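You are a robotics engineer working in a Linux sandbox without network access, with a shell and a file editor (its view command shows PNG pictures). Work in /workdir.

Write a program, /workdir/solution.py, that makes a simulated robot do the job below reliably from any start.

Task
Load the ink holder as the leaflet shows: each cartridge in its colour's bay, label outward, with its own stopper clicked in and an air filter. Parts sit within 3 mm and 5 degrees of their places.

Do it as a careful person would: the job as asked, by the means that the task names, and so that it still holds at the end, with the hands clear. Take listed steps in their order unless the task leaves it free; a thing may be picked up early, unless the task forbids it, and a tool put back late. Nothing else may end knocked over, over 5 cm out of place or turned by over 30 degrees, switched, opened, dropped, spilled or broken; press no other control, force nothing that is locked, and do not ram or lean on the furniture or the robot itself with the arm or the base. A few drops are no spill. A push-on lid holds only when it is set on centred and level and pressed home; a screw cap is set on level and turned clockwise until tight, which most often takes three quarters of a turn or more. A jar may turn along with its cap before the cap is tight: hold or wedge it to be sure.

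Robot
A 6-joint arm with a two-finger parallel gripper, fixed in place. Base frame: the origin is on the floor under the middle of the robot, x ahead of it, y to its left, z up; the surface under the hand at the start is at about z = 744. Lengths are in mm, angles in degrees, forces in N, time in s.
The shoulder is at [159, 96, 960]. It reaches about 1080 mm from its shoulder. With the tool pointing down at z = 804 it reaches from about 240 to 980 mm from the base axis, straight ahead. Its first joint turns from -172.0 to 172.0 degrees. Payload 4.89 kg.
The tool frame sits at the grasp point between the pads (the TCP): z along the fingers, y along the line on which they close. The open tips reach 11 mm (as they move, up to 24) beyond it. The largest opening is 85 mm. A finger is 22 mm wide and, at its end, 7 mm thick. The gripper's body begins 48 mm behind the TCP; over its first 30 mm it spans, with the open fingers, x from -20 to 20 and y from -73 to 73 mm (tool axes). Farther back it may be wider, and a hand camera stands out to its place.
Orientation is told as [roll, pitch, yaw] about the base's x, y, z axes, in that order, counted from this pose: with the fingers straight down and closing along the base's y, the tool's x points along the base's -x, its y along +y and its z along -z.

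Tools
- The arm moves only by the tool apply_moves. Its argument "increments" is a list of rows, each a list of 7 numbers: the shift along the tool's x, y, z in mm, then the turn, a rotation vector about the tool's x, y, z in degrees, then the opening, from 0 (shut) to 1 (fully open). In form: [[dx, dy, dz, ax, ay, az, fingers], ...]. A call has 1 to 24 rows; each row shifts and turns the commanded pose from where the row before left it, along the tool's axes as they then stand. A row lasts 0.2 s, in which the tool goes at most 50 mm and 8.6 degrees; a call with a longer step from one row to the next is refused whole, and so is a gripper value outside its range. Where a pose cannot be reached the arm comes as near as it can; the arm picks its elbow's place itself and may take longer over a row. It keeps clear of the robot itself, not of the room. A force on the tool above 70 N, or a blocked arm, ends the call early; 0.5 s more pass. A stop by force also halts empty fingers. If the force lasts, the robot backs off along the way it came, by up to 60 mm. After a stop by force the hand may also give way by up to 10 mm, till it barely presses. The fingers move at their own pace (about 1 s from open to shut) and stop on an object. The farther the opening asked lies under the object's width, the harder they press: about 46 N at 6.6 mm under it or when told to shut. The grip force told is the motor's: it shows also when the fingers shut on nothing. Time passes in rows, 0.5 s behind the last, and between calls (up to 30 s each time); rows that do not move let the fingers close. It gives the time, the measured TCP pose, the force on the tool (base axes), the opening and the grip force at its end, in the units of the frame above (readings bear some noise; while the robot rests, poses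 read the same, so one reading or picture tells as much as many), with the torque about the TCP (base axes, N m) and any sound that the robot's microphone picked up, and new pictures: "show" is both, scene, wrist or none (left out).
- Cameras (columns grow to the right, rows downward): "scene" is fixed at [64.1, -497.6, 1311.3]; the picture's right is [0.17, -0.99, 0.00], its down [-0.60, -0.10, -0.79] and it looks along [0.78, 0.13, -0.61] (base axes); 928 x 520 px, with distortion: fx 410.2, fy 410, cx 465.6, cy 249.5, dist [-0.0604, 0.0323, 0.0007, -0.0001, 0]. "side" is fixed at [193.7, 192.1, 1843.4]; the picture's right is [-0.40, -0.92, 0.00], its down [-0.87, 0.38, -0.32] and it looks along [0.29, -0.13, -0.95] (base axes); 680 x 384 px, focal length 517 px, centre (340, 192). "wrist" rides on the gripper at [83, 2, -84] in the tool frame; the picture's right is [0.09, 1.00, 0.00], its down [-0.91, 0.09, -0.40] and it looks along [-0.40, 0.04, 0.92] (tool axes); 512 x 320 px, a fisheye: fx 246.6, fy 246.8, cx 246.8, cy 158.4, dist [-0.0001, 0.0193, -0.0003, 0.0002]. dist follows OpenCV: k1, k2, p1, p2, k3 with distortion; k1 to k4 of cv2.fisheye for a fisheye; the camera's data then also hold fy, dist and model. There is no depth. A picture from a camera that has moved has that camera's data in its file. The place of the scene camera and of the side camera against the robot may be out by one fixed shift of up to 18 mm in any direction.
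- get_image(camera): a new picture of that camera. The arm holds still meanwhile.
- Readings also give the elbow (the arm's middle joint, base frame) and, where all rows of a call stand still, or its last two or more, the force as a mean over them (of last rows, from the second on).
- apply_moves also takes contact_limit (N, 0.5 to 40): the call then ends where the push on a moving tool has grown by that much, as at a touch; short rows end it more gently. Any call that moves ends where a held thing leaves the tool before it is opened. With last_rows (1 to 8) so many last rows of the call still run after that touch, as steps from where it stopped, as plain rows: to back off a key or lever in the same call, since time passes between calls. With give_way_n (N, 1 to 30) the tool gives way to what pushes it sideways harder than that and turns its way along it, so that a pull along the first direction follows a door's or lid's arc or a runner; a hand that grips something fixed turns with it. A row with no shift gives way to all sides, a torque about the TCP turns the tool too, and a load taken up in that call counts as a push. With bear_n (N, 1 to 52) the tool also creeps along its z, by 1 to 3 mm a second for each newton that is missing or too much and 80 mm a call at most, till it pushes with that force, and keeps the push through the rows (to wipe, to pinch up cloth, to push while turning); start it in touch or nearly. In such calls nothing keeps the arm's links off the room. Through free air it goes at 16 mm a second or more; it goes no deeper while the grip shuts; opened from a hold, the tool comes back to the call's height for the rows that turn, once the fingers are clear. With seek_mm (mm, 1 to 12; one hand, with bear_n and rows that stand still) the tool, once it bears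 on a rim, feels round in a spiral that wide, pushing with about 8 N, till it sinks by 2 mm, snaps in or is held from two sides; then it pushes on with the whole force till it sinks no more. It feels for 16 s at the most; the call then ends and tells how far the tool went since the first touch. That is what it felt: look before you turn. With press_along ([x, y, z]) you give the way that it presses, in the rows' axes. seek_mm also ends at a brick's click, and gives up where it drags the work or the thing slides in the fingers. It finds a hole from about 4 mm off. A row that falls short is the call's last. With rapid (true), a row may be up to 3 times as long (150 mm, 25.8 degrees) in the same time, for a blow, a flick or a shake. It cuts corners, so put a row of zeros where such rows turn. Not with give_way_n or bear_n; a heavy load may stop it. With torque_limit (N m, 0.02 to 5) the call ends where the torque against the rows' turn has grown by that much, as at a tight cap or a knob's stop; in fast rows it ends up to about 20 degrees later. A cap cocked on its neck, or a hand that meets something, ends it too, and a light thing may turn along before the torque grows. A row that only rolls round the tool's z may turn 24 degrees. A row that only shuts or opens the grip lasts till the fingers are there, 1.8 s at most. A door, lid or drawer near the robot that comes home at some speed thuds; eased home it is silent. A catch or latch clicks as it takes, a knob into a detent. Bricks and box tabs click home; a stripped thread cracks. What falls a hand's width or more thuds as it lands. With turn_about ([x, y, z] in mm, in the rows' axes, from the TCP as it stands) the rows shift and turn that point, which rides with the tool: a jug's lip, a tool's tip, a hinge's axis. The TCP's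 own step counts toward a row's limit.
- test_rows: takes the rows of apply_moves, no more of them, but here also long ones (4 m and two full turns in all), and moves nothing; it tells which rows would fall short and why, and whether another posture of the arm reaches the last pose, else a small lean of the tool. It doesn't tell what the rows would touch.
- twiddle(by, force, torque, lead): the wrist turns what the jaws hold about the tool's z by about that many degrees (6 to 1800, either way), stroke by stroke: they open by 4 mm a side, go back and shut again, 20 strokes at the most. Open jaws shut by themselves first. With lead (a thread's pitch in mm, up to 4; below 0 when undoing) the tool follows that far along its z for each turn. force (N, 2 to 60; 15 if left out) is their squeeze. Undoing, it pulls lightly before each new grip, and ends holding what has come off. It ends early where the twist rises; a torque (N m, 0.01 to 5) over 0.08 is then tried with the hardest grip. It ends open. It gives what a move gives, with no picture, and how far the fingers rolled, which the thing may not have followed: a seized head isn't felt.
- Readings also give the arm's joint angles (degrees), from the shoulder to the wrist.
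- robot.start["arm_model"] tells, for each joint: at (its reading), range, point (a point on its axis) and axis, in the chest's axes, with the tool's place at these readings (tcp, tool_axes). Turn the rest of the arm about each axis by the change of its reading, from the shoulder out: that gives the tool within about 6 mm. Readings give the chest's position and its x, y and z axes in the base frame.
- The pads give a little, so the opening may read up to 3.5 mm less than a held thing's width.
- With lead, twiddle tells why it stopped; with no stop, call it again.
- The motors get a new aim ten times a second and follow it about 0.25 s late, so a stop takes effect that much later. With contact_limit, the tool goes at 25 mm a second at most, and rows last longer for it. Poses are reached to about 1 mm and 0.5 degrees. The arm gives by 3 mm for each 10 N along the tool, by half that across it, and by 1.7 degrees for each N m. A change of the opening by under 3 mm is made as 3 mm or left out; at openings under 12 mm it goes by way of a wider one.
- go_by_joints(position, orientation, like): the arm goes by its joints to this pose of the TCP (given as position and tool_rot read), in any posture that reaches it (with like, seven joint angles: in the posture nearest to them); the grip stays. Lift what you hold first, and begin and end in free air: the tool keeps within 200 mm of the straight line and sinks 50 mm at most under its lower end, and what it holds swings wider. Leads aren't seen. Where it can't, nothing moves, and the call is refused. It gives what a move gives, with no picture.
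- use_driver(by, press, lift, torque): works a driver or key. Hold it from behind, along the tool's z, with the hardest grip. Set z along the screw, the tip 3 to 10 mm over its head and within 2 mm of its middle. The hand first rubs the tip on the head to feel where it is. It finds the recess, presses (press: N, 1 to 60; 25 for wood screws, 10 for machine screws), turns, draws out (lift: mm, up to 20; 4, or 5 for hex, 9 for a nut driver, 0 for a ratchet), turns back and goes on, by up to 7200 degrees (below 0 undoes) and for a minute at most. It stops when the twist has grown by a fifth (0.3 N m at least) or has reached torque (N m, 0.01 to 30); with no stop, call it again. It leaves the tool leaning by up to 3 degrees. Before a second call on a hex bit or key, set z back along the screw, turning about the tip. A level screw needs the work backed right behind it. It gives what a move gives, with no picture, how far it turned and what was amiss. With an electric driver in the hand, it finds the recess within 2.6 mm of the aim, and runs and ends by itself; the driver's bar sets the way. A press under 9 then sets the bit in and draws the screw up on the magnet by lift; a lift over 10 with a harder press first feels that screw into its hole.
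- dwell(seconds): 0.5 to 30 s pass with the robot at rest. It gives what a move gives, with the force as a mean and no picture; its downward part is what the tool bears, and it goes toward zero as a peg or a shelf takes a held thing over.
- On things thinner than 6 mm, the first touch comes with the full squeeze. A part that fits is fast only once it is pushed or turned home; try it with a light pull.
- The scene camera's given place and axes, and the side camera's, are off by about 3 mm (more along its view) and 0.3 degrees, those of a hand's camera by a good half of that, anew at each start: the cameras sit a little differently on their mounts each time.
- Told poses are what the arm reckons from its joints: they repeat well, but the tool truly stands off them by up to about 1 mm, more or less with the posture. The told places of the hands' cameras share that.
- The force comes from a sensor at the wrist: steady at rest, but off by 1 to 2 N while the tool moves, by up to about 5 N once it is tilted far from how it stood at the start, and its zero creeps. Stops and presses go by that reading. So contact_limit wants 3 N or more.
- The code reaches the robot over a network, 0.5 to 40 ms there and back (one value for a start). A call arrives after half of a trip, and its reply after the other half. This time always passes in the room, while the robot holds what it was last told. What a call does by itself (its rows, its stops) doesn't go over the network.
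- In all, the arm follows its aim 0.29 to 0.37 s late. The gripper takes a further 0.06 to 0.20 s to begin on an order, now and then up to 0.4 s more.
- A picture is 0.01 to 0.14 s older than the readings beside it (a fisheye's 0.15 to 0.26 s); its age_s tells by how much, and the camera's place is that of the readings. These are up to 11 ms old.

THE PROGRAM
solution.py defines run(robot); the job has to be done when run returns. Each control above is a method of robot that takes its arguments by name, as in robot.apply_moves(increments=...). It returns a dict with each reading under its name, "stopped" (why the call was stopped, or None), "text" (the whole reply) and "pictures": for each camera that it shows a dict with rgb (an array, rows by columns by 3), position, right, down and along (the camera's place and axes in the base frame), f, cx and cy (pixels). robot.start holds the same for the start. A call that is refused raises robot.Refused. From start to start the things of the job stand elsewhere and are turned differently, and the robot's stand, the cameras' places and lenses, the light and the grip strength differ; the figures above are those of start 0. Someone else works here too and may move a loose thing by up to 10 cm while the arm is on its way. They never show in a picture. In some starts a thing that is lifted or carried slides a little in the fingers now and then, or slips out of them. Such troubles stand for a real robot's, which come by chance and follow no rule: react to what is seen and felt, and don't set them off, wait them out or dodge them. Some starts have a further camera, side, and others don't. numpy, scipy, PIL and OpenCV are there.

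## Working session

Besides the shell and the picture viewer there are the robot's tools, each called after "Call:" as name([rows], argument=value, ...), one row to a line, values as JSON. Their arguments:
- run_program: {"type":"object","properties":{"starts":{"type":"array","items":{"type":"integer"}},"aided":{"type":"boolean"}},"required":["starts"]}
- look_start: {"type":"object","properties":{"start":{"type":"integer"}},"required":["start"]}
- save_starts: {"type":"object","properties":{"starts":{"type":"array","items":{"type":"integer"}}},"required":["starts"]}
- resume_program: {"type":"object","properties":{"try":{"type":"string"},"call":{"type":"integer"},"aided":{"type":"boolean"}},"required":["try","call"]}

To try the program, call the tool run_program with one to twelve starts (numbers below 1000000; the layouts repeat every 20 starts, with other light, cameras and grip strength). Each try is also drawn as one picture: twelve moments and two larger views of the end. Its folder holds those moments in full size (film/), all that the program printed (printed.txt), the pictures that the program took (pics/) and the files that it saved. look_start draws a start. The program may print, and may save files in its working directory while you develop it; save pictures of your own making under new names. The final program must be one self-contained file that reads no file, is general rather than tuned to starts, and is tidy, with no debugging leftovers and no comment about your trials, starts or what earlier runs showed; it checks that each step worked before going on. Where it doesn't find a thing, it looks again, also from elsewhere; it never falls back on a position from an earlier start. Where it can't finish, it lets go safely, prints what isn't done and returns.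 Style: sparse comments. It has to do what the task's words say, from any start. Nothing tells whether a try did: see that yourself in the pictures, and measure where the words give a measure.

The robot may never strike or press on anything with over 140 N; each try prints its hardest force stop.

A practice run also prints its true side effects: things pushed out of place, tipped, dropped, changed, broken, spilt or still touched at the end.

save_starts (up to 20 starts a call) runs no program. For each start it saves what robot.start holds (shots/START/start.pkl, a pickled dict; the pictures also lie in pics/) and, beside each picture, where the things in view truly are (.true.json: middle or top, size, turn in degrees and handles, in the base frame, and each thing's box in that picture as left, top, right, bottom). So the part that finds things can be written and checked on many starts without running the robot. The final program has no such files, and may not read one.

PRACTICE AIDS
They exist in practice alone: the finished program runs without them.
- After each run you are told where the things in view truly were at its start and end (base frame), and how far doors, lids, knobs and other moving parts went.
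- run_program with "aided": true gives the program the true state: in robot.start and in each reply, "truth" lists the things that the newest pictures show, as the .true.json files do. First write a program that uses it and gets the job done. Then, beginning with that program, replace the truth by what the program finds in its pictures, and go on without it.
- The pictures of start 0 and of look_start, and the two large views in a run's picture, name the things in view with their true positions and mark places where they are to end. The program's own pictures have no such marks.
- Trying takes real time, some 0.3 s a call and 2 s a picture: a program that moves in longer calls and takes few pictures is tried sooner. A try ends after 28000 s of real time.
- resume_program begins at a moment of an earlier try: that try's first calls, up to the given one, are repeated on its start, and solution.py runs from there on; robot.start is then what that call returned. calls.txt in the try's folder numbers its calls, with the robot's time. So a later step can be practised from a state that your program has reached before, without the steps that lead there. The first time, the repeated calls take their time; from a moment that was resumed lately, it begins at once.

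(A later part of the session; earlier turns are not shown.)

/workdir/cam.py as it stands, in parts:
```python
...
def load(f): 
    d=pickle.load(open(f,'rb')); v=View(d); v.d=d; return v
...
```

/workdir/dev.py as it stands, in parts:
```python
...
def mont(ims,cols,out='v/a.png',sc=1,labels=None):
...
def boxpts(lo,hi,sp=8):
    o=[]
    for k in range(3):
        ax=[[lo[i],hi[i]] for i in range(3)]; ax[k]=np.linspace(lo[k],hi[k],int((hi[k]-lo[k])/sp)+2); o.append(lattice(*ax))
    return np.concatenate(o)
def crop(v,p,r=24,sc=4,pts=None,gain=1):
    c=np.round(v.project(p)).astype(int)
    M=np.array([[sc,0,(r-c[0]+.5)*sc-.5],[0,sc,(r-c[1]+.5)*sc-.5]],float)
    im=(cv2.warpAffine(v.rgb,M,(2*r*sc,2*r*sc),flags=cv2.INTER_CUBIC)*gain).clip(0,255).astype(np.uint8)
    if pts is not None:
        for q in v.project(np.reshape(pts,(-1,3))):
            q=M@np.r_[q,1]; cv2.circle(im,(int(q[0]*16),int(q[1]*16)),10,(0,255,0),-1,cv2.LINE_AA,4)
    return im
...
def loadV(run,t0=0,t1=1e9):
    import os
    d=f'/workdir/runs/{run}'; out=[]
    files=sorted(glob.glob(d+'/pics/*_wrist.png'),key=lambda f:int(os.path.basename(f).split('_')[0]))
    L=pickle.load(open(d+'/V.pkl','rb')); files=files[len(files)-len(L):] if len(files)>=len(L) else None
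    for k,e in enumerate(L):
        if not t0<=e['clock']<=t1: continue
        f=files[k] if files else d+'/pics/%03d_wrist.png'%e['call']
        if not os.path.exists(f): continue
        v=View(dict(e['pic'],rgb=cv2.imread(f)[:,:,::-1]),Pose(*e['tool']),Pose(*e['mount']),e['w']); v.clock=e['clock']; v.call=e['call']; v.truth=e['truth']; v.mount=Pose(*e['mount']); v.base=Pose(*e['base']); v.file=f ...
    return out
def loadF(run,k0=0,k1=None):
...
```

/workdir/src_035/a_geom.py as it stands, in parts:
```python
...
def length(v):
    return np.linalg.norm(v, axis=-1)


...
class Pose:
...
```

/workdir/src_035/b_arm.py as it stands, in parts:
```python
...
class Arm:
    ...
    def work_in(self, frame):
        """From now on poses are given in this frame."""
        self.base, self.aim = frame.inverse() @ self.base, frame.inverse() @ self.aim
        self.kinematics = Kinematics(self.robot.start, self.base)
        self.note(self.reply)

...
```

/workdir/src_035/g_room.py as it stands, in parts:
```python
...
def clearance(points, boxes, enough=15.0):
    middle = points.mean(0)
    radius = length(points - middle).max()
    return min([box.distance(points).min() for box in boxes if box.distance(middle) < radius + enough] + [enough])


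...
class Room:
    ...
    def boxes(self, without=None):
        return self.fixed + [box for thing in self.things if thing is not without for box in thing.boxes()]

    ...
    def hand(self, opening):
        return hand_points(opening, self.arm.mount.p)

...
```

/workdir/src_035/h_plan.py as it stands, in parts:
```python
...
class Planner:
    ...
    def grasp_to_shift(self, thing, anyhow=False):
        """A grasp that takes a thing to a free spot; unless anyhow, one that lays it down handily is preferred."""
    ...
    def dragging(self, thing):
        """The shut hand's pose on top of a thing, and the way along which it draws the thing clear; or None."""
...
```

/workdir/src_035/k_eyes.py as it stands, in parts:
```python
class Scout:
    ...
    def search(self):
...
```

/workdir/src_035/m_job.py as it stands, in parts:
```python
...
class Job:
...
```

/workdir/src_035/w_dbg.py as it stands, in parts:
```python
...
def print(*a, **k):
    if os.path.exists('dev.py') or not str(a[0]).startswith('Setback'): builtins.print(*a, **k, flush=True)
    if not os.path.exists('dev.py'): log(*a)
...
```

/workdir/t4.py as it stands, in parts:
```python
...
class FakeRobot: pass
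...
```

```bash
cd /workdir && cat src/k_eyes.py src/w_dbg.py src/g_tumbled.py src/x_chaos.py; cat sl.sh lg.sh
```

```text
class Scout:
    """Finds the holder and the loose things with the hand's camera, and keeps the room's list of them."""

    def __init__(self, hand):
        self.hand, self.arm, self.room = hand, hand.arm, hand.room
        self.surveys, self.white, self.empty_places = 0, None, []

    def find_holder(self):
        arm = self.arm
        for x, y in ((560, 0), (500, -120), (620, 120), (460, 60), (660, -80)):
            arm.move(Pose([x, y, 1120], tool_axes(0)))
            score, holder = spot_holder(arm.look(), 744 + HOLDER[2])
            if score < 0.62:
                continue
            views = []
            for ahead, yaw, lean in ((-10, 0, 0), (-60, 0, 25), (20, 0, -20), (0, 90, 0), (0, -90, 0), (0, -150, 0)):
                tool = holder @ Pose([ahead, 0, 172], tool_axes(yaw, lean))
                arm.move(*arm.between(arm.aim, tool, 39, by_joints=True))
                views.append(arm.look())
            holder, mount, share = fit_holder(views, holder, arm.mount)
            log('holder', score, share, holder.p) #DBG
            if share > 0.4:
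                arm.mount = mount
                arm.work_in(holder)
                return
        raise Setback("the holder was not found")

    def survey(self):
        """Pictures of the whole bench, each time from other places."""
        ahead, aside = ((0, 0), (-25, 70), (15, -40), (-50, 35))[self.surveys % 4]
        self.surveys += 1
        views = []
        out, back = range(-440, 441, 146), range(400, -501, -150)
        for x, lean, ys in ((-170, -10, out), (-15, -10, back), (135, 0, out)):
            for y in ys:
                tool = self.room.within_reach(Pose([x + ahead, min(y + aside, 470), 230], tool_axes(0, lean)))
                views += [self.hand.look_from(tool)] if tool else []
        return views

    def search(self):
        views, room = self.survey(), self.room
        room.things = [thing for thing in room.things if thing.done]
        if self.white is None:
            room.fixed = fixtures() + find_furnishings(views)
        self.note_cartridges(views)
        self.note_fallen(views)
        self.note_parts(views)
        log('search', [(t.kind[0], t.colour, *np.round(t.pose.p).astype(int).tolist(), round(t.tilt)) for t in room.things if not t.done]) #DBG

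    def count(self, kind):
        return sum(thing.kind == kind for thing in self.room.things)

    def note_cartridges(self, views):
        room, found = self.room, []
        for floor in (0, BAY_FLOOR, BOARD[2], HOLDER[2]):
            for pose in find_tops(views, *BENCH, floor + CARTRIDGE[2]) if self.count("cartridge") < 6 else []:
                middle = pose([[0, 0, -CARTRIDGE[2] / 2]])
                feet = pose(lattice([-22, 0, 22], [-9, 9], [-CARTRIDGE[2] / 2]))
                if clearance(middle, room.boxes()) > 10 and abs(floor_under(feet, room.fixed).max() - floor) < 6:
                    found.append(Thing("cartridge", pose))
                    room.things.append(found[-1])
        if self.white is None and found:
            tops = [(view, thing.pose(lattice([-4, 0, 4], [-8, 0, 8], [0]))) for thing in found for view in views]
            self.white = np.median([tone_at(view, top) for view, top in tops if view.shows(view.project(top)).all()], 0)
        for thing in found:
            thing.tone = body_tone(views, thing.pose, room.boxes(thing))
            if thing.tone is None or np.diff(np.sort(colour_gaps(thing.tone)))[0] < 0.35:
                thing.tone = body_tone(views + self.side_views(thing), thing.pose, room.boxes(thing))
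                log('sides', thing.pose.p, thing.tone is not None and colour_gaps(thing.tone) * 10) #DBG
        self.name_colours("cartridge")

    def side_views(self, cartridge):
        boxes, middle, views = self.room.boxes(cartridge), cartridge.middle, []
        for side in (0, 90, -90):
            eyes = [middle + cartridge.pose.R @ turn("yz", [slant, side + aside]) @ UP * distance
                    for slant, aside, distance in lattice([48, 41], [0, 20, -20], [260, 330])]
            tool = self.room.viewpoint(middle, [eye for eye in eyes if not hidden(eye, middle, boxes)])
            views += [self.hand.look_from(tool)] if tool else []
        return views

    def note_fallen(self, views):
        room = self.room
        known = [thing.colour for thing in room.things if thing.kind == "cartridge"]
        missing = [k for k, colour in enumerate(COLOURS) if colour not in known]
        if len(known) >= 6 or self.white is None:
            return
        boxes, fits = room.boxes(), []
        where_lost = [tool.at_height(50) for tool in self.hand.losses[-1:]]
        for near in (*where_lost, *spot_fallen(views, missing, self.white, boxes)):
            nearest = nearest_views(views, near.p + 20 * UP, 20, 5, boxes)
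            if len(nearest) > 1:
                score, pose, tone = fit_fallen(nearest, near, boxes)
                log('fallen?', near.p, '%.2f' % score, pose.p, pose.R[:, 2], tone) #DBG
                if tone is None:
                    tone = self.part_tone(nearest, pose(-75 * UP))
                fits.append((score - 0.2 * colour_gaps(tone)[missing].min(), Thing("cartridge", pose, tone)))
        for score, thing in best_first(fits):
            if score > 0.25 and self.count("cartridge") < 6 and clearance(thing.middle[None], room.boxes()) > 8:
                room.things.append(thing)
        self.name_colours("cartridge")

    def note_parts(self, views):
        room, boxes, fits = self.room, self.room.boxes(), []
        for place in spot_parts(views, boxes)[:20 + 15 * min(self.surveys, 4)]:
            nearest = nearest_views(views, place, 14, 5, boxes)
            if nearest:
                score, *fit = fit_resting(nearest, place, floor_under(place, boxes), boxes)
                fits.append((score - 0.12 / len(nearest) ** 2, *fit, nearest))
        log('fits', ' '.join('%s%.0f' % (f[1][0], 100 * f[0]) for f in sorted(fits, key=lambda fit: -fit[0])[:20])) #DBG
        for score, kind, middle, axis, nearest in best_first(fits):
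            apart = all(length(middle - thing.pose.p) > 13 for thing in room.things)
            doubtful = self.count(kind) >= 6 or any(length(middle - place) < 10 for place in self.empty_places)
            if apart and score > (0.53 if doubtful else max(0.34, 0.48 - 0.04 * self.surveys)):
                room.things.append(Thing(kind, along_axis(middle, axis), self.part_tone(nearest, middle)))
        self.name_colours("stopper")

    def part_tone(self, views, middle):
        tone = np.median([tone_at(view, middle + lattice(*[[-3, 0, 3]] * 3)) for view in views], 0)
        return None if self.white is None else tone - self.white

    def name_colours(self, kind):
        """Shares out the wanted colours among the loose things of a kind, except where one could be mistaken."""
        things = [thing for thing in self.room.things if thing.kind == kind]
        placed = [thing.colour for thing in things if thing.done]
        wanted = [k for k, colour in enumerate(COLOURS) if colour not in placed]
        loose = [thing for thing in things if not thing.done and thing.tone is not None]
        for thing in loose:
            thing.colour = None
        gaps = colour_gaps(np.reshape([thing.tone for thing in loose], (-1, 3)))[:, wanted]
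        rows, columns = linear_sum_assignment(np.minimum(gaps, 1.2))
        doubt = 0.6 if kind == "cartridge" and len(things) == 6 else 0.35
        for row, column in zip(rows, columns):
            unfound = np.delete(gaps[row], columns)
            if gaps[row, column] < min(1.2, gaps[row].min() + doubt, *(unfound - 0.3)):
                loose[row].colour = COLOURS[wanted[column]]

    def views_of(self, thing, place, count, earlier=()):
        views = list(earlier)
        for _ in range(count):
            tool = self.room.vantage(place, thing, views)
            if tool is None:
                raise Setback("there is no room to look at it")
            views.append(self.hand.look_from(tool))
        return views

    def inspect(self, thing, count=2):
        """Measures a thing from near by. It is struck off the list if it is not there."""
        there = self.inspect_cartridge(thing, count) if thing.kind == "cartridge" else self.inspect_part(thing)
        if not there:
            self.room.things.remove(thing)
            self.empty_places.append(thing.pose.p)
        self.name_colours("stopper")
        dbg_error(self.arm, thing, there) #DBG
        return there

    def inspect_cartridge(self, thing, count):
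        place, boxes, views = thing.pose.p, self.room.boxes(thing), []
        for more in (count, 1) if thing.tilt < 3 else ():
            views = self.views_of(thing, place, more, views)
            for top in find_tops(views, place - 50, place + 50, place[2]):
                if length(top.p - place) < 12:
                    thing.pose = top
                    return True
        views = views or self.views_of(thing, thing.middle + 15 * UP, 3)
        score, pose, tone = fit_fallen(views, Pose(thing.middle, thing.pose.R), boxes)
        log('  fallen %.2f' % score, pose.p - place, tone) #DBG
        if score < 0.38 or (tone is not None and colour_gaps(tone)[COLOURS.index(thing.colour)] > 0.9):
            return False
        thing.pose = pose
        return True

    def inspect_part(self, thing):
        place, boxes, views = thing.pose.p, self.room.boxes(thing), []
        for count, enough in ((2, 0.62), (1, 0.52), (1, 0.44)):
            views = self.views_of(thing, place, count, views)
            score, kind, middle, axis = fit_resting(views, place, floor_under(place, boxes), boxes)
            log('  fit', kind, '%.2f' % score, middle - place, level=2) #DBG
            apart = all(length(middle - other.pose.p) > 11 for other in self.room.things if other is not thing)
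            if score > enough and apart:
                thing.kind, thing.pose, thing.tone = kind, along_axis(middle, axis), self.part_tone(views, middle)
                return True
        return False

    def odd_bays(self):
        """The bays that do not look empty."""
        views, R = [], tool_axes(0, -10)
        for y in BAY_Y:
            tools = (Pose([BAY_X, y, z] - R @ self.arm.mount.p, R) for z in range(170, 400, 10))
            views.append(self.hand.look_from(next(
                tool for tool in tools if clearance(tool(self.room.hand(FULL_OPENING)), self.room.boxes()) > 12)))
        log('bays', bay_oddness(views)) #DBG
        return BAY_Y[bay_oddness(views) > 0.16]

    def check_grip(self):
        """Measures the held thing anew in the fingers; it may have slid."""
        thing, grasp, view = self.hand.held, self.hand.grasp, self.arm.look()
        self.hand.check(True)
        expected = view.tool @ grasp.in_hand
        if thing.kind == "cartridge":
            closing, edges = np.abs(grasp.in_hand.R[1]), cartridge_edges(expected.local(view.pose.p))
            play = np.r_[9 - 8.7 * closing, 0.1 + 9 * closing]
            pose, share = max((fit_edges([view], expected.shifted(-slid * UP), *edges, (8, 4, 2, 2), play)
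                               for slid in (0, 6, 12, 18)), key=lambda fit: fit[1])
        else:
            along = unit(np.cross(view.tool.R[:, 1], expected.p - view.pose.p))
            shifts = np.arange(-8, 8, 0.2)
            met, _ = Patch(view, expected.p).match(SHAPES[thing.kind], expected.p + np.outer(shifts, along),
                                                   np.tile(expected.R[:, 2], (len(shifts), 1)), False)
            share, shift = met.max(), shifts[(met - 0.01 * abs(shifts)).argmax()]
            pose = expected.shifted(view.tool.R[:, 2] * shift / (along @ view.tool.R[:, 2]) * (abs(shift) > 1))
        seen = view.tool.inverse() @ pose
        log('  grip %.2f' % share, seen.p - grasp.in_hand.p, to_rotvec(seen.R @ grasp.in_hand.R.T), self.arm.width, 'true', dbg_inhand(self.arm, thing, expected)) #DBG
        unrecognised = thing.kind == "cartridge" and share < 0.45
        if unrecognised or (abs(grasp.lean_for()) > 30 and length(seen.p - grasp.in_hand.p) > 3.5):
            raise Setback("it has slid in the fingers")
        grasp.in_hand = seen


import pickle, time
np.set_printoptions(precision=1, suppress=True, linewidth=250)
DBG = dict(clock=0, views=[], calls=-1, t0=time.time())
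import builtins, os
def log(*a, level=1):
    with (open('log.txt', 'a') if not os.path.exists('dev.py') else open('/dev/stdout', 'a')) as f:
        builtins.print(('%4.0f' if level == 1 else '   .%.0f') % DBG['clock'], *[round(float(x), 2) if isinstance(x, float) else x for x in a], file=f)
def print(*a, **k):
    if os.path.exists('dev.py') or not str(a[0]).startswith('Setback'): builtins.print(*a, **k, flush=True)
    if not os.path.exists('dev.py'): log(*a)
def dbg_note(arm, reply):
    if reply.get('clock') != DBG['clock'] or DBG['calls'] < 0: DBG['calls'] += 1
    DBG['clock'] = reply.get('clock', 0)
    if reply.get('stopped') and 'changed by as much' not in reply['stopped']: log('STOP', reply['stopped'].split(';')[0], arm.base(reply['position']), reply['tool_rot'])
    for l in reply['text'].splitlines():
        if (l.startswith('heard') and 'snap' not in l) or 'seek' in l or 'out of reach' in l or 'felt' in l: log('TEXT', l[:200])
def dbg_truth(arm):
    return [dict(t, centre=arm.base(t['centre'])) for t in arm.reply.get('truth') or []]
def dbg_view(arm):
    p = {k: v for k, v in arm.reply['pictures']['wrist'].items() if k != 'rgb'}
    DBG['views'].append(dict(call=DBG['calls'], clock=DBG['clock'], pic=p, tool=(arm.tool.p, arm.tool.R), mount=(arm.mount.p, arm.mount.R), w=arm.width, truth=dbg_truth(arm), base=(arm.base.p, arm.base.R)))
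    pickle.dump(DBG['views'], open('V.pkl', 'wb'))
def dbg_near(arm, thing, pose):
    c = pose([0, 0, {'cartridge': -47.5, 'stopper': -4, 'filter': -2.5}[thing.kind]])
    T = [t for t in dbg_truth(arm) if thing.kind in t['name'] and length(t['centre'] - c) < 110 and (thing.kind != 'stopper' or thing.colour not in ('orange', 'grey') or length(t['centre'] - c) < 10)]
    t = min(T, key=lambda t: length(t['centre'] - c), default=None)
    return t, c
def dbg_error(arm, thing, there):
    t, c = dbg_near(arm, thing, thing.pose)
    log('inspect', there, thing.kind, thing.colour, thing.pose.p, 'tilt %.0f head %.0f' % (thing.tilt, heading(thing.pose.R[:, 0 if thing.tilt < 10 else 2])), np.round(thing.tone * 10) if thing.kind == 'stopper' and thing.tone is not None else '', *([t['name'].split()[0], t['centre'] - c, t['tilt']] if t else []))
def dbg_inhand(arm, thing, pose):
    t, c = dbg_near(arm, thing, pose)
    return t and str(((t['centre'] - c) @ arm.tool.R)) + ' %s' % t['tilt']
def dbg_end(job):
    job.arm.look()
    log('END calls', DBG['calls'], 'pics', len(DBG['views']), 'real %.0f cpu %.0f' % (time.time() - DBG['t0'], time.process_time()))


class Wireframe:
    """Scores poses of a cartridge, given by middles and quaternions, by how its edges run along the pictures'."""
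    MIDDLE = -CARTRIDGE[2] / 2 * UP

    def __init__(self, views, place, boxes):
        self.views, self.fields = views, []
        self.edges = cartridge_frame(16) - self.MIDDLE
        self.outward = np.trunc(self.edges[:, 0] / CARTRIDGE * 2.001)
        for view in views:
            rows, columns = view.covered.shape
            pixels = lattice(np.arange(rows), np.arange(columns))[:, ::-1].reshape(rows, columns, 2)
            before = view.pose.p + view.ray(pixels[::4, ::4]) * (length(place - view.pose.p) - 25)
            behind = cv2.resize(np.uint8(hidden(view.pose.p, before, boxes)), (columns, rows))
            in_sight = view.shows(pixels) & (behind == 0)
            field = edge_field(cv2.GaussianBlur(tones(view.rgb), (0, 0), 0.8))
            sharp = np.float32(np.dstack([field * in_sight[..., None], in_sight]))
            self.fields.append((sharp, cv2.GaussianBlur(sharp, (0, 0), 3.0)))

    def score(self, middles, quaternions, rough):
        R, met, seen, facing_all = Rotation.from_quat(quaternions).as_matrix(), 0, 0, 0
        points = middles[:, None] + self.edges.reshape(-1, 3) @ R.swapaxes(1, 2)
        for view, fields in zip(self.views, self.fields):
            eyes = (view.pose.p - middles)[:, None] @ R
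            facing = np.any((eyes - self.edges[:, 0]) * self.outward > 0, -1)
            pixels = view.project(points)
            doubled = -((pixels[:, 1::2] - pixels[:, ::2]) @ [1, 1j]) ** 2
            field = sample(fields[int(rough)], pixels[:, ::2]) * facing[..., None]
            met += ((field[..., 0] * doubled.real + field[..., 1] * doubled.imag) / (abs(doubled) + 1e-12)).sum(1)
            seen, facing_all = seen + field[..., 2].sum(1), facing_all + facing.sum(1)
        sunk = np.maximum(np.abs(R[:, 2]) @ CARTRIDGE / 2 - middles[:, 2] - 2, 0)
        return met / (0.6 * seen + 0.4 * facing_all + 1) - 0.01 * sunk

    def fit(self, guesses):
        quaternions = Rotation.from_matrix([guess.R for guess in guesses]).as_quat()
        score, middle, quaternion = climb(self.score, np.array([guess.p for guess in guesses]), quaternions, 1.5)
        return score, Pose(middle, Rotation.from_quat(quaternion).as_matrix())


def fit_fallen(views, near, boxes):
    """A cartridge lying anyhow near a pose of its middle: (score, pose, tone or None)."""
    random, count = np.random.default_rng(0), 12000
    angles = random.uniform(0, 360, (count, 3))
    angles[:, :2] = np.where(random.random((count, 2)) < 0.7, np.round(angles[:, :2] / 90) * 90, angles[:, :2])
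    turns = Rotation.from_euler("zyz", angles, degrees=True)
    middles = near.p + random.normal(size=(count, 3)) * 13
    support = floor_under(circle(near.p + 60 * UP, 30)[:, 0], boxes).max()
    propped = support * np.clip(random.uniform(-1, 1.5, count), 0, 1)
    middles[:, 2] = propped + np.abs(turns.as_matrix()[:, 2]) @ CARTRIDGE / 2
    wires = Wireframe(views, near.p, boxes)
    order = np.argsort(-wires.score(middles, turns.as_quat(), True))[:150]
    _, rough = wires.fit([near] + [Pose(*guess) for guess in zip(middles[order], turns[order].as_matrix())])
    mistakable = [rough @ Pose(z * UP, turn("x", flip)) for z, flip in lattice([-CAP, 0, CAP] * 3, [0, 180])]
    score, pose = wires.fit(mistakable)
    alike = [pose @ Pose(R=turn("xz", flips)) @ Pose(-wires.MIDDLE) for flips in lattice([0, 180], [0, 180])]
    seen = [body_tone(views, pose, boxes) for pose in alike]
    darkest = np.argmin([-0.1 if tone is None else tone[0] for tone in seen])
    overlap = -clearance(pose(Box(-CARTRIDGE / 2, CARTRIDGE / 2).surface(10)), boxes)
    return score - 0.015 * max(overlap - 4, 0), alike[darkest], seen[darkest]


def spot_fallen(views, colours, white, boxes):
    """Poses of middles near which a fallen cartridge of these colours may lie, by its colour and its outline."""
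    xs, ys = (np.arange(low, high, 4.0) for low, high in zip(*BENCH))
    for R in (turn("y", 90) @ turn("z", 90), turn("y", 90)):
        size = np.abs(R @ CARTRIDGE)
        layers, known = [], []
        for view in views:
            image, shown = plan_view(view, tones(view.rgb), Pose(size * UP), xs, ys)
            layers.append(np.maximum(1 - colour_gaps(image - white)[..., colours].min(-1), 0))
            known.append(shown & overlooked(view, xs, ys, size[2], boxes))
        places, _ = peaks(ndimage.gaussian_filter(consensus(layers, known, 0.3), 4), xs, ys, 40, 0.1)
        yield from (Pose([*place, size[2] / 2], R) for place in places[:len(colours)])
        face = spot_outline(views, outline(rectangle([0, 0, 0], size), 2), size[2], *BENCH, range(0, 180, 3), boxes)
        yield face @ Pose(-size * UP / 2, R)


CH = dict(rng=None, n=0)
_go = Hand.go_over
def chaos_go(self, target):
    if CH['rng'] is None: CH['rng'] = np.random.default_rng(int(abs(self.arm.base.p.sum()) * 1000))
    r, arm = CH['rng'], self.arm
    if self.held and self.held.kind == 'cartridge' and CH['n'] < 4 and r.random() < 0.6:
        CH['n'] += 1
        body = np.r_[self.room.hand(round(arm.width)), self.grasp.in_hand(self.held.points)]
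        route = self.room.route(arm.aim, target, body, self.room.boxes(), low=True)
        route = route[:r.integers(len(route) // 3 + 1, len(route) + 1)]
        self.check(arm.move(*route, step=22))
        if r.random() < 0.85:
            axis = (arm.tool @ self.grasp.in_hand).R[:, int(r.random() < 0.3)] * r.choice([-1, 1])
            self.check(arm.move(Pose(arm.aim.p, from_rotvec(axis * (17 if abs(axis @ arm.tool.R[:, 1]) < .5 else 30)) @ arm.aim.R)))
        log('CHAOS drop', self.held.colour, arm.tool.p)
        arm.jaws(arm.width + 25); arm.move(arm.aim.shifted(30 * UP)); arm.jaws(0)
        self.check(True)
    return _go(self, target)
Hand.go_over = chaos_go
_fit = Job.fit_all
Job.fit_all = lambda self, kind: _fit(self, kind) if kind == 'cartridge' else None
#!/bin/bash
# slice of a log: ./sl.sh RUN START T0 T1 [pattern] [width]
f=/workdir/runs/$1_start$2/log.txt; [ -f $f ] || f=/workdir/runs/$1_start$2/printed.txt
grep -v '^   \.' $f | awk -v a=$3 -v b=$4 '{if ($1+0>0) t=$1+0; if (t>a && t<b) print}' | grep -E "${5:-.}" | cut -c1-${6:-170}
#!/bin/bash
# condensed log: ./lg.sh RUN [pattern]
for d in /workdir/runs/$1_start*; do echo "== $(basename $d)"; grep -E "${2:-Setback|Gave|STOP|TEXT|inspect False|END|Not done|Traceback|Error|drag|met }" $d/log.txt | cut -c1-${3:-170}; done
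```

```bash
cd /workdir && cat t7.py; grep -n -i -E "left the tool|held thing" runs/036_start538/calls.txt | cut -c1-220 | head; sed -n '1,3p' runs/036_start538/calls.txt | cut -c1-250; ls runs/036_start538/pics/*.png | wc -l; nproc
```

```text
from t4 import *
rng=np.random.default_rng(1)
import collections
for s in map(int,sys.argv[1:]):
    job=world(s); P=job.planner; room=job.room
    C={t.colour:t for t in room.things if t.kind=='cartridge'}; res=collections.Counter()
    for col in COLOURS:
      c=C[col]; p0=c.pose.p.copy()
      for k in range(8):
        while True:
            R=turn('z',rng.uniform(0,360))@turn('y',90)@turn('z',90*rng.integers(4)); h=abs(R[2])@CARTRIDGE/2
            u=rng.random(); p=np.r_[(p0*u+(1-u)*place_of('cartridge',col))[:2]+rng.normal(size=2)*50,h]
            c.pose=Pose(p,R)@Pose([0,0,47.5])
            if clearance(c.pose(c.points),room.boxes(c))>0 and p[0]>-240: break
        seq=''
        for step in range(6):
            if c.tilt<1: seq+='.'; break
            g=P.grasp_to_shift(c)
            if g: c.pose=P.setting(c,g)@g.in_hand; seq+='s'
            else:
                try: tool,way=P.dragging(c); c.pose=c.pose.shifted(way); seq+='d'
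                except Setback: seq+='X'; break
        res[seq]+=1
        if not seq.endswith('.'): print('  ',s,col,p,heading(R[:,2])//1,seq,c.middle)
      c.pose=Pose(place_of('cartridge',col))
    print(s,dict(res))
1 1.5 s apply_moves
2 2.6 s apply_moves
3 5.7 s apply_moves
216
2
```

```bash
cd /workdir && cat src/b_arm.py; cat emb.py; cat src/x_run.py
```

```text
FULL_OPENING = 85.0


def tip_reach(opening):
    """How far the fingertips stand beyond the TCP at this opening."""
    return float(np.sqrt(57.5 ** 2 - (opening / 2 - 5.5) ** 2) - 33.0)


def tool_axes(yaw, lean=0.0):
    """Fingers down and the camera behind them, as seen along yaw; lean swings the tips ahead."""
    return turn("z", yaw) @ turn("y", -lean) @ DOWNWARD


def swing_and_yaw(R):
    across = np.cross(-UP, R[:, 2])
    swing = unit(across) * angle_between(-UP, R[:, 2])
    return swing, heading(-from_rotvec(-swing) @ R[:, 0])


def finger_boxes(opening):
    """Corners (low, high) of boxes round the fingers' parts, in the tool frame."""
    tip, half = tip_reach(opening), opening / 2
    one = np.array([
        [[-11, half, tip - 37.5], [11, half + 7, tip]],
        [[-8, half + 7, tip - 38], [8, half + 14.2, tip - 5.6]],
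        [[-15, half, tip - 60], [15, half + 14, tip - 35]],
        [[-14, half + 14, tip - 60], [14, min(half + 42, 74), tip - 40]],
        [[-20, min(half, 8), -92], [20, min(half + 20, 50), tip - 54]],
        [[-14, 30, -92], [14, 74, -45]],
    ])
    return np.concatenate([one, np.sort(one * [1, -1, 1], axis=1)])


class Kinematics:
    def __init__(self, start, base):
        model = start["arm_model"]
        self.chest = chest = base @ Pose(start["chest position"], np.array(start["chest axes"]).T)
        self.used = [i for i, axis in enumerate(model["axis"]) if length(axis) > 0.5]
        self.at = np.array(model["at"])[self.used]
        self.limits = np.array(model["range"])[self.used]
        self.points = chest(np.array(model["point"])[self.used])
        self.axes = unit(np.array(model["axis"])[self.used]) @ chest.R.T
        self.tool = chest @ Pose(model["tcp"], np.array(model["tool_axes"]).T)

    def forward(self, joints):
        frame, points, axes = Pose(), [], []
        for point, axis, change in zip(self.points, self.axes, joints - self.at):
            points.append(frame(point))
            axes.append(frame.R @ axis)
            R = from_rotvec(axis * change)
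            frame = frame @ Pose(point - R @ point, R)
        return frame @ self.tool, np.array(points), np.array(axes)

    def bearing(self, point):
        """The first joint's angle with the tool pointing down at this point."""
        def aim(p):
            offset = (p - self.points[0])[:2]
            return heading(offset) - np.degrees(np.arcsin(min(1.0, 127.0 / length(offset))))
        return self.at[0] + aim(point) - aim(self.tool.p)

    def within_limits(self, joints, margin):
        low, high = self.limits.T
        return np.all((joints > low + margin) & (joints < high - margin)) and joints[2] > 14

    def meets_body(self, joints, forearm):
        """Whether the forearm's end comes too near the robot's base or its stand, or the hand too near the forearm."""
        x, y, z = self.chest.local(forearm)
        at_base = length((forearm - self.points[0])[:2]) < 160 and z < 90
        return at_base or (x < 250 and abs(y) < 275 and z < -75) or abs(joints[4]) > 142

    def solve(self, pose, strict=True):
        """Joint angles for a pose in the starting posture, or None if it is out of reach."""
        bearing = self.bearing(pose([0, 0, -240]))
        joints = np.array([bearing, 20, 100, 120, 90, wrap(bearing - swing_and_yaw(pose.R)[1])])
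        for _ in range(25):
            tool, points, axes = self.forward(joints)
            error = np.r_[(pose.p - tool.p) / 300, np.radians(to_rotvec(pose.R @ tool.R.T))]
            if length(error) < 1e-3:
                joints[-1] = wrap(joints[-1])
                if strict and self.meets_body(joints, points[3]):
                    return None
                return joints if self.within_limits(joints, 3 if strict else -5) else None
            J = np.vstack([np.cross(axes, tool.p - points).T / 300, axes.T])
            step = np.degrees(np.linalg.solve(J.T @ J + 1e-4 * np.eye(6), J.T @ error))
            joints = joints + step * min(1.0, 25 / np.abs(step).max())
        return None


class Arm:
    """Moves in absolute poses and keeps track of the pose that the robot was last told."""

    def __init__(self, robot):
        self.robot = robot
        self.base, self.heard, self.unreached = Pose(), [], []
        self.kinematics = Kinematics(robot.start, self.base)
        self.note(robot.start)
        self.aim, self.trust = self.tool, 1
        self.asked = FULL_OPENING
        picture = robot.start["pictures"]["wrist"]
        axes = np.array([picture["right"], picture["down"], picture["along"]]).T
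        self.mount = self.tool.inverse() @ Pose(picture["position"], Rotation.from_matrix(axes).as_matrix())

    def work_in(self, frame):
        """From now on poses are given in this frame."""
        self.base, self.aim = frame.inverse() @ self.base, frame.inverse() @ self.aim
        self.kinematics = Kinematics(self.robot.start, self.base)
        self.note(self.reply)

    def note(self, reply):
        self.reply = reply
        self.heard += [line for line in reply["text"].splitlines() if line.startswith("heard")]
        dbg_note(self, reply) #DBG
        self.tool = self.base @ Pose(reply["position"], turn("xyz", reply["tool_rot"]) @ DOWNWARD)
        self.width = reply["gripper_width"]
        self.force = self.base.R @ reply.get("mean force", reply["contact_force"])
        self.moment = self.base.R @ reply["moment"]

    def send(self, poses, **options):
        """Runs through the poses, one a row where a row can go that far. False if it was stopped on the way."""
        poses, goal = list(poses), poses[-1]
        while poses:
            rows, aims = [], [self.aim]
            while poses and len(rows) < 24:
                step = aims[-1].inverse() @ poses[0]
                parts = int(max(length(step.p) / 49.5, length(to_rotvec(step.R)) / 8.5)) + 1
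                shift, spin = step.p / parts, to_rotvec(step.R) / parts
                rows.append([float(v) for v in (*shift, *spin, self.asked / FULL_OPENING)])
                aims.append(poses.pop(0) if parts == 1 else aims[-1] @ Pose(shift, from_rotvec(spin)))
            self.note(self.robot.apply_moves(increments=rows, **options))
            short = re.search(r"out of reach.*?row (\d+)", self.reply["text"])
            last = min(int(short.group(1)), len(rows)) if short else len(rows)
            poses = aims[last + 1:] + poses
            self.reckon(aims[last], anew=self.reply["stopped"] or short or "bear_n" in options)
            if self.reply["stopped"]:
                return False
            if short and not self.aim.is_near(aims[last], 8 if poses else 3, 3):
                self.unreached.append(goal)
                raise Setback("the arm cannot get there")
        return True

    def reckon(self, told, anew):
        """Blends the pose that was told with the one that is read, allowing for how the arm gives under a force."""
        self.trust = min(self.trust + 1, 6) if self.tool.is_near(told, 3, 1.5) and not anew else 1
        give = self.tool.R @ (self.force @ self.tool.R * [0.15, 0.15, 0.3])
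        measured = self.tool.p - (give if length(self.force) > 6 else 0)
        self.aim = Pose(told.p + (measured - told.p) / self.trust,
                        from_rotvec(to_rotvec(self.tool.R @ told.R.T) / self.trust) @ told.R)

    def between(self, a, b, step, by_joints=False):
        """Poses along a straight line; by_joints makes a wide turn go the way round that the joints allow."""
        spin = to_rotvec(b.R @ a.R.T)
        u, v = (self.kinematics.solve(pose, strict=False) if by_joints else None for pose in (a, b))
        direct = u is None or v is None or (length(spin) < 15 and abs(v[-1] - u[-1]) < 180)
        count = int(max(length(b.p - a.p) / step, length(spin) / 8)) + 1
        while True:
            poses = [Pose(a.p + t * (b.p - a.p),
                          from_rotvec(t * spin) @ a.R if direct else self.kinematics.forward(u + t * (v - u))[0].R)
                     for t in np.linspace(0, 1, count + 1)]
            if all(length(to_rotvec(p.R.T @ q.R)) < 8.2 for p, q in zip(poses, poses[1:])):
                return poses[1:]
            count += 1

    def move(self, *targets, step=40.0, **options):
        poses = [pose for a, b in zip((self.aim, *targets), targets) for pose in self.between(a, b, step)]
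        return self.send(poses + poses[-1:], **options)

    def downward(self):
        return [float(v) for v in -self.aim.R[2]]

    def rest(self):
        """Holds still for a moment and gives the force."""
        self.send([self.aim] * 2)
        return self.force

    def jaws(self, opening):
        self.asked = float(np.clip(opening, 0, FULL_OPENING))
        self.send([self.aim] * 3)
        return self.width

    def look(self):
        self.send([self.aim] * 2, show="wrist")
        dbg_view(self) #DBG
        return View(self.reply["pictures"]["wrist"], self.tool, self.mount, self.width)
import pickle,sys,numpy as np
def L(x): return x.tolist() if isinstance(x,np.ndarray) else [L(i) for i in x] if isinstance(x,(list,tuple)) else {k:L(v) for k,v in x.items()} if isinstance(x,dict) else x
d=pickle.load(open(sys.argv[1],'rb')); d.setdefault('model',pickle.load(open('shots/5/start.pkl','rb'))['arm_model'])
open('solution.py','a').write('\nSTATE=%r\n'%L(d))
def run(robot):
    s=resume(robot,STATE); a=s.a; a.jaws(85); s.snap('x')
    seated=[t for t in s.tops if t.p[2]>100][:3]
    kind='stopper';sh=SHAPES[kind]; w=2*sh.radius; tip=tip_reach(w)
    def lift():
        a.move(P.shifted(13*UP),step=2); s.snap('x'); a.send([a.aim]*4); T=[(t['name'],round(t['centre'][2])) for t in s.truth() if length(t['centre'][:2]-port[:2])<20]; print(a.tool.p[2],a.force,T)
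        return [z for n,z in T if 'cart' in n][0]>63
    for n in (0,1):
        port=seated[n]([PORT_X[kind],0,0])
        s.go(Pose(port+70*UP,tool_axes(0))); a.jaws(w+8)
        P=Pose(port+(tip+3)*UP,tool_axes(0)); a.move(P,contact_limit=5); a.jaws(0); rep(a,'shut')
        if not lift():
            port=seated[2*n]([PORT_X[kind],0,0]); P=Pose(port+(tip+3)*UP,tool_axes(0)); a.move(P.shifted(13*UP))
            for ds in ((7,2,2,1,1,1),(13,3,3,3),(23,4,4)):
                for d in ds:
                    a.move(a.aim.shifted(-d*UP),step=1); a.send([a.aim]*3); print(round(a.tool.p[2],1),a.force[2],end='; ')
                if lift(): break
        a.move(P); a.jaws(w+7); a.move(a.aim.shifted(50*UP))
```

```bash
cd /workdir && cat t4.py; sed -n 1,40p t8.py; awk 'NR>150 && NR<300' runs/036_start538/calls.txt | grep -v 'apply_moves$' | head; ls runs/036_start538/pics/*wrist.png | sed 's/.*\///; s/_wrist.png//' | sort -n | tr '\n' ' '
```

```text
from dev import *
np.set_printoptions(precision=1)
class FakeRobot: pass
def world(s):
    r=FakeRobot(); r.start=pickle.load(open(f'shots/{s%20}/start.pkl','rb')); job=Job(r)
    c=pickle.load(open('data/cal.pkl','rb'))[s%20]; job.arm.work_in(Pose(*c[:2]))
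    V=loadD(f'data/C{s}.pkl'); S=[v for v in V if v.tag=='survey']; job.arm.mount=V[0].mount
    def sv(): job.scout.surveys+=1; return S
    job.scout.survey=sv; job.scout.search(); return job
if __name__=='__main__':
  for s in map(int,sys.argv[1:]):
    job=world(s); P=job.planner; room=job.room
    for kind in job.fitted:
      for k,t in enumerate(sorted([t for t in room.things if t.kind==kind],key=lambda t:COLOURS.index(t.colour) if t.colour else 0)):
        k=COLOURS.index(t.colour) if t.colour else k%6
        goal=np.array([BAY_X,BAY_Y[k],SEATED_Z])+(0 if kind=='cartridge' else np.array([PORT_X[kind],0,SHAPES[kind].half]))
        t0=time.time(); v=room.vantage(t.pose.p,t,[]); t1=time.time(); g=P.grasp_to_insert(t,goal); mode='ins'
        if g is None: g=P.grasp_to_shift(t); mode='SHIFT'
        if g is None: print(kind,t.colour,t.pose.p,'NONE',time.time()-t1)
        else:
            e=P.insertion(t,g,goal) if mode=='ins' else P.setting(t,g); t2=time.time()
            R=room.route(g.tool,e,np.r_[room.hand(g.width),g.in_hand(t.points)],room.boxes(t),True)
            f=lambda T:'yaw %4.0f lean %3.0f'%(swing_and_yaw(T.R)[1],heading([-T.R[2,2],-T.R[2,0]]))
            print(kind[:4],t.colour,'tilt %.0f'%t.tilt,mode,g.square,f(g.tool),'->',f(e),'w',g.width,g.opening,'hold %.1f entry %.1f'%(g.hold,g.overhang(t,e.R)),g.in_hand.p,'zmax %.0f'%max(p.p[2] for p in R),'t %.1f %.1f %.1f'%(t1-t0,t2-t1,time.time()-t2))
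        t.pose=Pose(goal)
from t4 import *
rng=np.random.default_rng(2)
import collections
for s in map(int,sys.argv[1:]):
    job=world(s); P=job.planner; room=job.room; res=collections.Counter()
    for t in room.things:
        if t.kind=='cartridge': t.pose=Pose(place_of('cartridge',t.colour))
    for kind in ('filter','stopper'):
     for col,c in zip(COLOURS,[t for t in room.things if t.kind==kind]):
      p0=c.pose.p.copy(); col=c.colour or col; goal=place_of(kind,col)
      for k in range(3):
        while True:
            tilt=rng.choice([90,90,180,120] if kind=='stopper' else [90,129,50]); ax=turn('yz',[tilt,rng.uniform(0,360)])@UP
            u=rng.random(); p=np.r_[(p0*u+(1-u)*goal)[:2]+rng.normal(size=2)*50,200]; fl=floor_under(p,room.fixed); p[2]=fl+SHAPES[kind].depth(ax)
            c.pose=along_axis(p,ax)
            if clearance(c.pose(c.points),room.boxes(c))>-0.1 and p[0]>-240 and fl<50: break
        seq=''
        for step in range(4):
            if P.grasp_to_insert(c,goal): seq+='.'; break
            g=P.grasp_to_shift(c)
            if g:
                c.pose=P.setting(c,g)@g.in_hand; seq+='s'
                ax=c.pose.R[:,2]; ax=unit(ax*[1,1,0]) if 60<c.tilt<110 else ax; c.pose=along_axis(np.r_[c.pose.p[:2],SHAPES[kind].depth(ax)],ax)
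            else:
                try: tool,way=P.dragging(c); c.pose=c.pose.shifted(way); seq+='d'
                except Setback: seq+='X'; break
        res[seq]+=1
        if not seq.endswith('.') or 'd' in seq: print('  ',s,kind,col,tilt,p,heading(ax)//1,seq,c.middle,round(c.tilt))
      c.pose=Pose(goal)
    print(s,dict(res))
000 002 005 007 010 012 016 018 022 025 027 030 032 035 037 040 042 045 047 050 052 055 057 060 062 065 067 070 072 076 078 098 101 122 126 147 149 151 153 155 158 160 163 177 179 181 183 186 188 190 192 194 197 199 201 203 205 207 210 212 214 216 218 220 224 227 230 233 235 237 240 242 245 248 250 252 254 257 261 263 265 267 269 271 273 275 278 280 282 284 286 288 290 292 295 297 299 301 303 307 310 312 314 316 319 321 324 327 329 332 334 337 339 341 344 346 348 350 352 354 356 358 360 362 364 367 369 371 373 375 377 379 383 387 389 392 395 397 399 402 404 407 409 411 414 417 420 422 424 426 428 430 432 434 436 438 440 443 445 447 449 451 453 455 457 459 461 465 468 470 472 475 477 479 481 484 486 489 491 495 497 499 501 503 505 507 509 511 513 515 517 519 521 523 526 528 530 532 534 536 539 542 545 548 550 552 555 557 559 562 564 566 568 571 
```

```bash
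cd /workdir && cat > t20.py <<'E'
from t4 import *
def world538(n=1):
    V=loadF('036_start538')
    runs=[];cur=[]
    for v in V:
        if abs(v.tool.p[2]-230)<3: cur.append(v)
        else:
            if len(cur)>10: runs.append(cur)
            cur=[]
    if len(cur)>10: runs.append(cur)
    r=FakeRobot(); r.start=pickle.load(open('shots/18/start.pkl','rb')); job=Job(r)
    job.arm.work_in(V[0].H); job.arm.mount=V[0].mount
    for S in (runs[0][:20],runs[n][:20]):
        def sv(): job.scout.surveys+=1; return S
        job.scout.survey=sv; job.scout.search()
    return job,V,runs
if __name__=='__main__':
    job,V,runs=world538(); print([(len(r),r[0].file[-14:]) for r in runs])
    P=job.planner
    for t in job.room.things:
        if t.kind=='cartridge': print(t.colour,V[0].H(t.middle),t.middle,t.tilt,t.pose.R[:,2],t.pose.R[:,0],clearance(t.pose(t.points),job.room.boxes(t)),bool(P.grasp_to_shift(t)),bool(P.dragging(t)))
    k=[t for t in job.room.things if t.colour=='black' and t.kind=='cartridge'][0]
    c=[t for t in job.room.things if t.colour=='cyan' and t.kind=='cartridge'][0]
    near=sorted([v for v in V if v.file>runs[1][0].file],key=lambda v:length(v.pose.p-k.middle))
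    seen=[]
    for v in near:
        if all(length(v.pose.p-u.pose.p)>40 for u in seen): seen.append(v)
    mont([crop(v,k.middle,80,2,np.r_[k.pose(boxpts([-28,-14,-95],[28,14,0])),c.pose(boxpts([-28,-14,-95],[28,14,0]))]) for v in seen[:4]],4)
E
python t20.py | cut -c1-250
```

```text
   0 board [  -3.6 -284.6   21.5] 0.04 0.98 leaflet [216. 260.   4.]Traceback (most recent call last):
  File "/workdir/t20.py", line 18, in <module>
    job,V,runs=world538(); print([(len(r),r[0].file[-14:]) for r in runs])
               ~~~~~~~~^^
  File "/workdir/t20.py", line 15, in world538
    job.scout.survey=sv; job.scout.search()
                         ~~~~~~~~~~~~~~~~^^
  File "/workdir/src/k_eyes.py", line 47, in search
    self.note_cartridges(views)
    ~~~~~~~~~~~~~~~~~~~~^^^^^^^
  File "/workdir/src/k_eyes.py", line 70, in note_cartridges
    thing.tone = body_tone(views + self.side_views(thing), thing.pose, room.boxes(thing))
                                   ~~~~~~~~~~~~~~~^^^^^^^
  File "/workdir/src/k_eyes.py", line 80, in side_views
    views += [self.hand.look_from(tool)] if tool else []
              ~~~~~~~~~~~~~~~~~~~^^^^^^
  File "/workdir/src/j_hand.py", line 31, in look_from
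    self.go_over(tool)
    ~~~~~~~~~~~~^^^^^^
  File "/workdir/src/j_hand.py", line 27, in go_over
    self.check(arm.move(route[0], *way, route[-1], step=step))
               ~~~~~~~~^^^^^^^^^^^^^^^^^^^^^^^^^^^^^^^^^^^^^^
  File "/workdir/src/b_arm.py", line 167, in move
    return self.send(poses + poses[-1:], **options)
           ~~~~~~~~~^^^^^^^^^^^^^^^^^^^^^^^^^^^^^^^
  File "/workdir/src/b_arm.py", line 131, in send
    self.note(self.robot.apply_moves(increments=rows, **options))
              ^^^^^^^^^^^^^^^^^^^^^^
AttributeError: 'FakeRobot' object has no attribute 'apply_moves'
```

View /workdir/v/a.png

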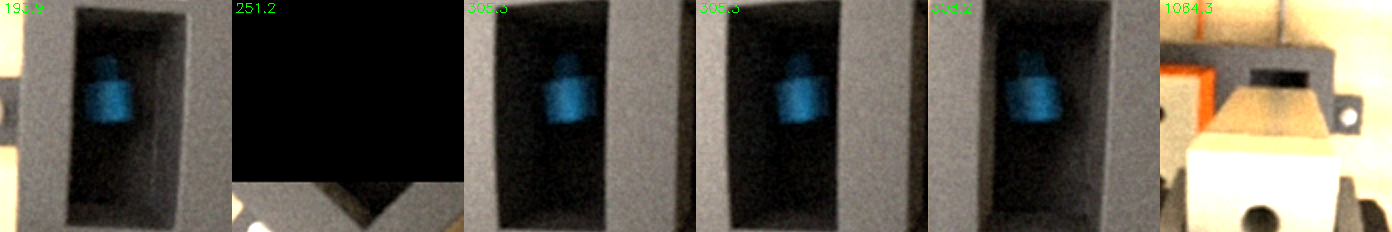

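```bash
cd /workdir && sed -i 's/job.scout.survey=sv; job.scout.search()/job.scout.survey=sv; job.scout.side_views=lambda t:[]; job.scout.search()/' t20.py t4.py && python t20.py | cut -c1-250
```

```text
   0 board [  -3.6 -284.6   21.5] 0.04 0.98 leaflet [216. 260.   4.]
   0 sides [-69.6 328.2  95. ] False
   0 fits f76 f73 f72 f71 f69 s68 s67 s66 s66 f65 s60 s59 s56 s33 s30 s29 s29 s29 s29 s29
   0 search [('c', 'magenta', -149, 159, 95, 0), ('c', 'yellow', -51, 161, 95, 0), ('c', 'cyan', 111, 214, 95, 0), ('c', 'grey', -81, 481, 95, 0), ('c', None, -70, 328, 95, 0), ('c', 'orange', 60, 336, 95, 0), ('f', None, 103, 31, 18, 0), ('f', None,
   0 sides [-80.6 481.1  95. ] False
   0 fallen? [-82. 396.  14.] 0.21 [-52.3 414.   29.3] [ 0.2  0.7 -0.7] None
   0 fallen? [  86. -148.   14.] 0.22 [  92.5 -129.    12.7] [ 0.3  0.1 -0.9] [-0. -0.  0.]
   0 fallen? [-22. -12.  14.] 0.34 [34.2  7.6 36.7] [ 1. -0.  0.] [-0.2  0.   0.1]
   0 fallen? [  2. 112.  28.] 0.22 [ 47.9 119.7  26.4] [ 1.  0. -0.] None
   0 fallen? [ 10. -24.  28.] 0.35 [ 5.5 10.1 28.9] [-0.  1. -0.] None
   0 fallen? [ 176. -172.   28.] 0.00 [ 179.5 -179.1  100.1] [-0.5 -0.1  0.8] None
   0 fits f76 f70 f70 f70 f68 s68 s68 f67 s65 s64 s64 f60 s57 f55 s36 s31 s31 s29 s27 s27
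   0 search [('c', 'magenta', -149, 159, 95, 0), ('c', 'cyan', 112, 214, 95, 0), ('c', 'yellow', -51, 162, 95, 0), ('c', None, -81, 481, 95, 0), ('c', 'orange', 59, 337, 95, 0), ('f', None, 158, -185, 18, 0), ('f', None, -141, 63, 18, 0), ('f', None,
[(21, '/022_wrist.png'), (21, '/177_wrist.png'), (21, '/261_wrist.png'), (21, '/337_wrist.png'), (21, '/420_wrist.png'), (21, '/495_wrist.png')]
magenta [565.8  72.6 797.4] [-149.4  158.9   47.5] 0.00016392454008036194 [-0. -0.  1.] [ 1. -0.  0.] 15.0 True True
cyan [826.1 130.7 797.4] [111.6 214.1  47.5] 0.0001694799827270039 [-0. -0.  1.] [ 0.2 -1.  -0. ] 15.0 True True
yellow [664.4  76.5 797.4] [-50.7 161.7  47.5] 0.00012769268820787084 [-0. -0.  1.] [ 1. -0.  0.] 1.7469342244107935 True True
None [630.9 395.6 797.4] [-80.6 481.1  47.5] 0.00019523247774668855 [-0. -0.  1.] [0.9 0.5 0. ] 15.0 True True
orange [772.6 252.6 797.4] [ 59.5 336.5  47.5] 0.0001917534554922371 [ 0. -0.  1.] [ 0.4 -0.9 -0. ] 15.0 True TrueTraceback (most recent call last):
  File "/workdir/t20.py", line 22, in <module>
    k=[t for t in job.room.things if t.colour=='black' and t.kind=='cartridge'][0]
      ~~~~~~~~~~~~~~~~~~~~~~~~~~~~~~~~~~~~~~~~~~~~~~~~~~~~~~~~~~~~~~~~~~~~~~~~~^^^
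IndexError: list index out of range
```

View /workdir/v/a.png

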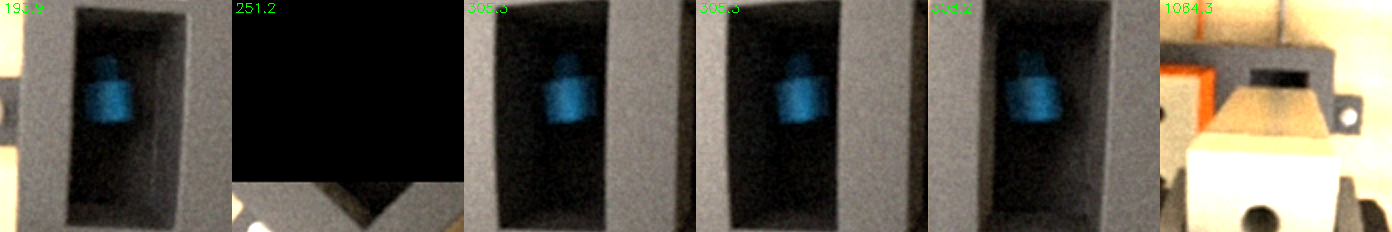

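```bash
cd /workdir && python - <<'E'
s=open('t20.py').read()
s=s.replace("for S in (runs[0][:20],runs[n][:20]):","job.hand.losses=[Pose([70,190,100])]\n    for S in (runs[0],runs[n]):").replace("job.scout.side_views=lambda t:[]","job.scout.side_views=lambda t:V[V.index(S[-1])+1:][:3]")
open('t20.py','w').write(s)
E
python t20.py | cut -c1-200 | grep -v -E "search|fits"
```

```text
   0 board [  -3.6 -284.6   21.5] 0.04 0.98 leaflet [216. 260.   4.]
   0 sides [-69.6 328.2  95. ] False
   0 sides [-80.6 481.1  95. ] [ 7.7  9.2 16.1 11.7 13.6  0.7]
   0 fallen? [ 70. 190.  50.] 0.49 [130.  152.1  27.1] [ 0.9 -0.5  0. ] [-0.7  0.1  0.1]
   0 fallen? [ 62. 184.  14.] 0.49 [129.9 152.2  27. ] [ 0.9 -0.5  0. ] [-0.7  0.1  0.1]
   0 fallen? [-22. -12.  14.] 0.34 [34.2  7.6 36.7] [ 1. -0.  0.] [-0.2  0.   0.1]
   0 fallen? [  2. 112.  28.] 0.22 [ 47.9 119.7  26.4] [ 1.  0. -0.] None
   0 fallen? [ 176. -172.   28.] 0.00 [ 179.5 -179.1  100.1] [-0.5 -0.1  0.8] None
[(21, '/022_wrist.png'), (21, '/177_wrist.png'), (21, '/261_wrist.png'), (21, '/337_wrist.png'), (21, '/420_wrist.png'), (21, '/495_wrist.png')]
magenta [565.8  72.6 797.4] [-149.4  158.9   47.5] 0.00016392454008036194 [-0. -0.  1.] [ 1. -0.  0.] 15.0 True True
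cyan [826.1 130.7 797.4] [111.6 214.1  47.5] 0.0001694799827270039 [-0. -0.  1.] [ 0.2 -1.  -0. ] 0.1904367808362366 True True
yellow [664.4  76.5 797.4] [-50.7 161.7  47.5] 0.00012769268820787084 [-0. -0.  1.] [ 1. -0.  0.] 1.7469342244107935 True True
orange [772.6 252.6 797.4] [ 59.5 336.5  47.5] 0.00024720986072413186 [ 0. -0.  1.] [ 0.4 -0.9 -0. ] 15.0 True True
grey [630.9 395.6 797.4] [-80.6 481.1  47.5] 0.00019523247774668855 [-0. -0.  1.] [0.9 0.5 0. ] 15.0 True True
black [803.7  92.3 776.6] [ 88.8 175.9  26.7] 89.74673376364464 [ 0.9 -0.5  0. ] [ 0.  0. -1.] 2.5799303508486275 False False
```

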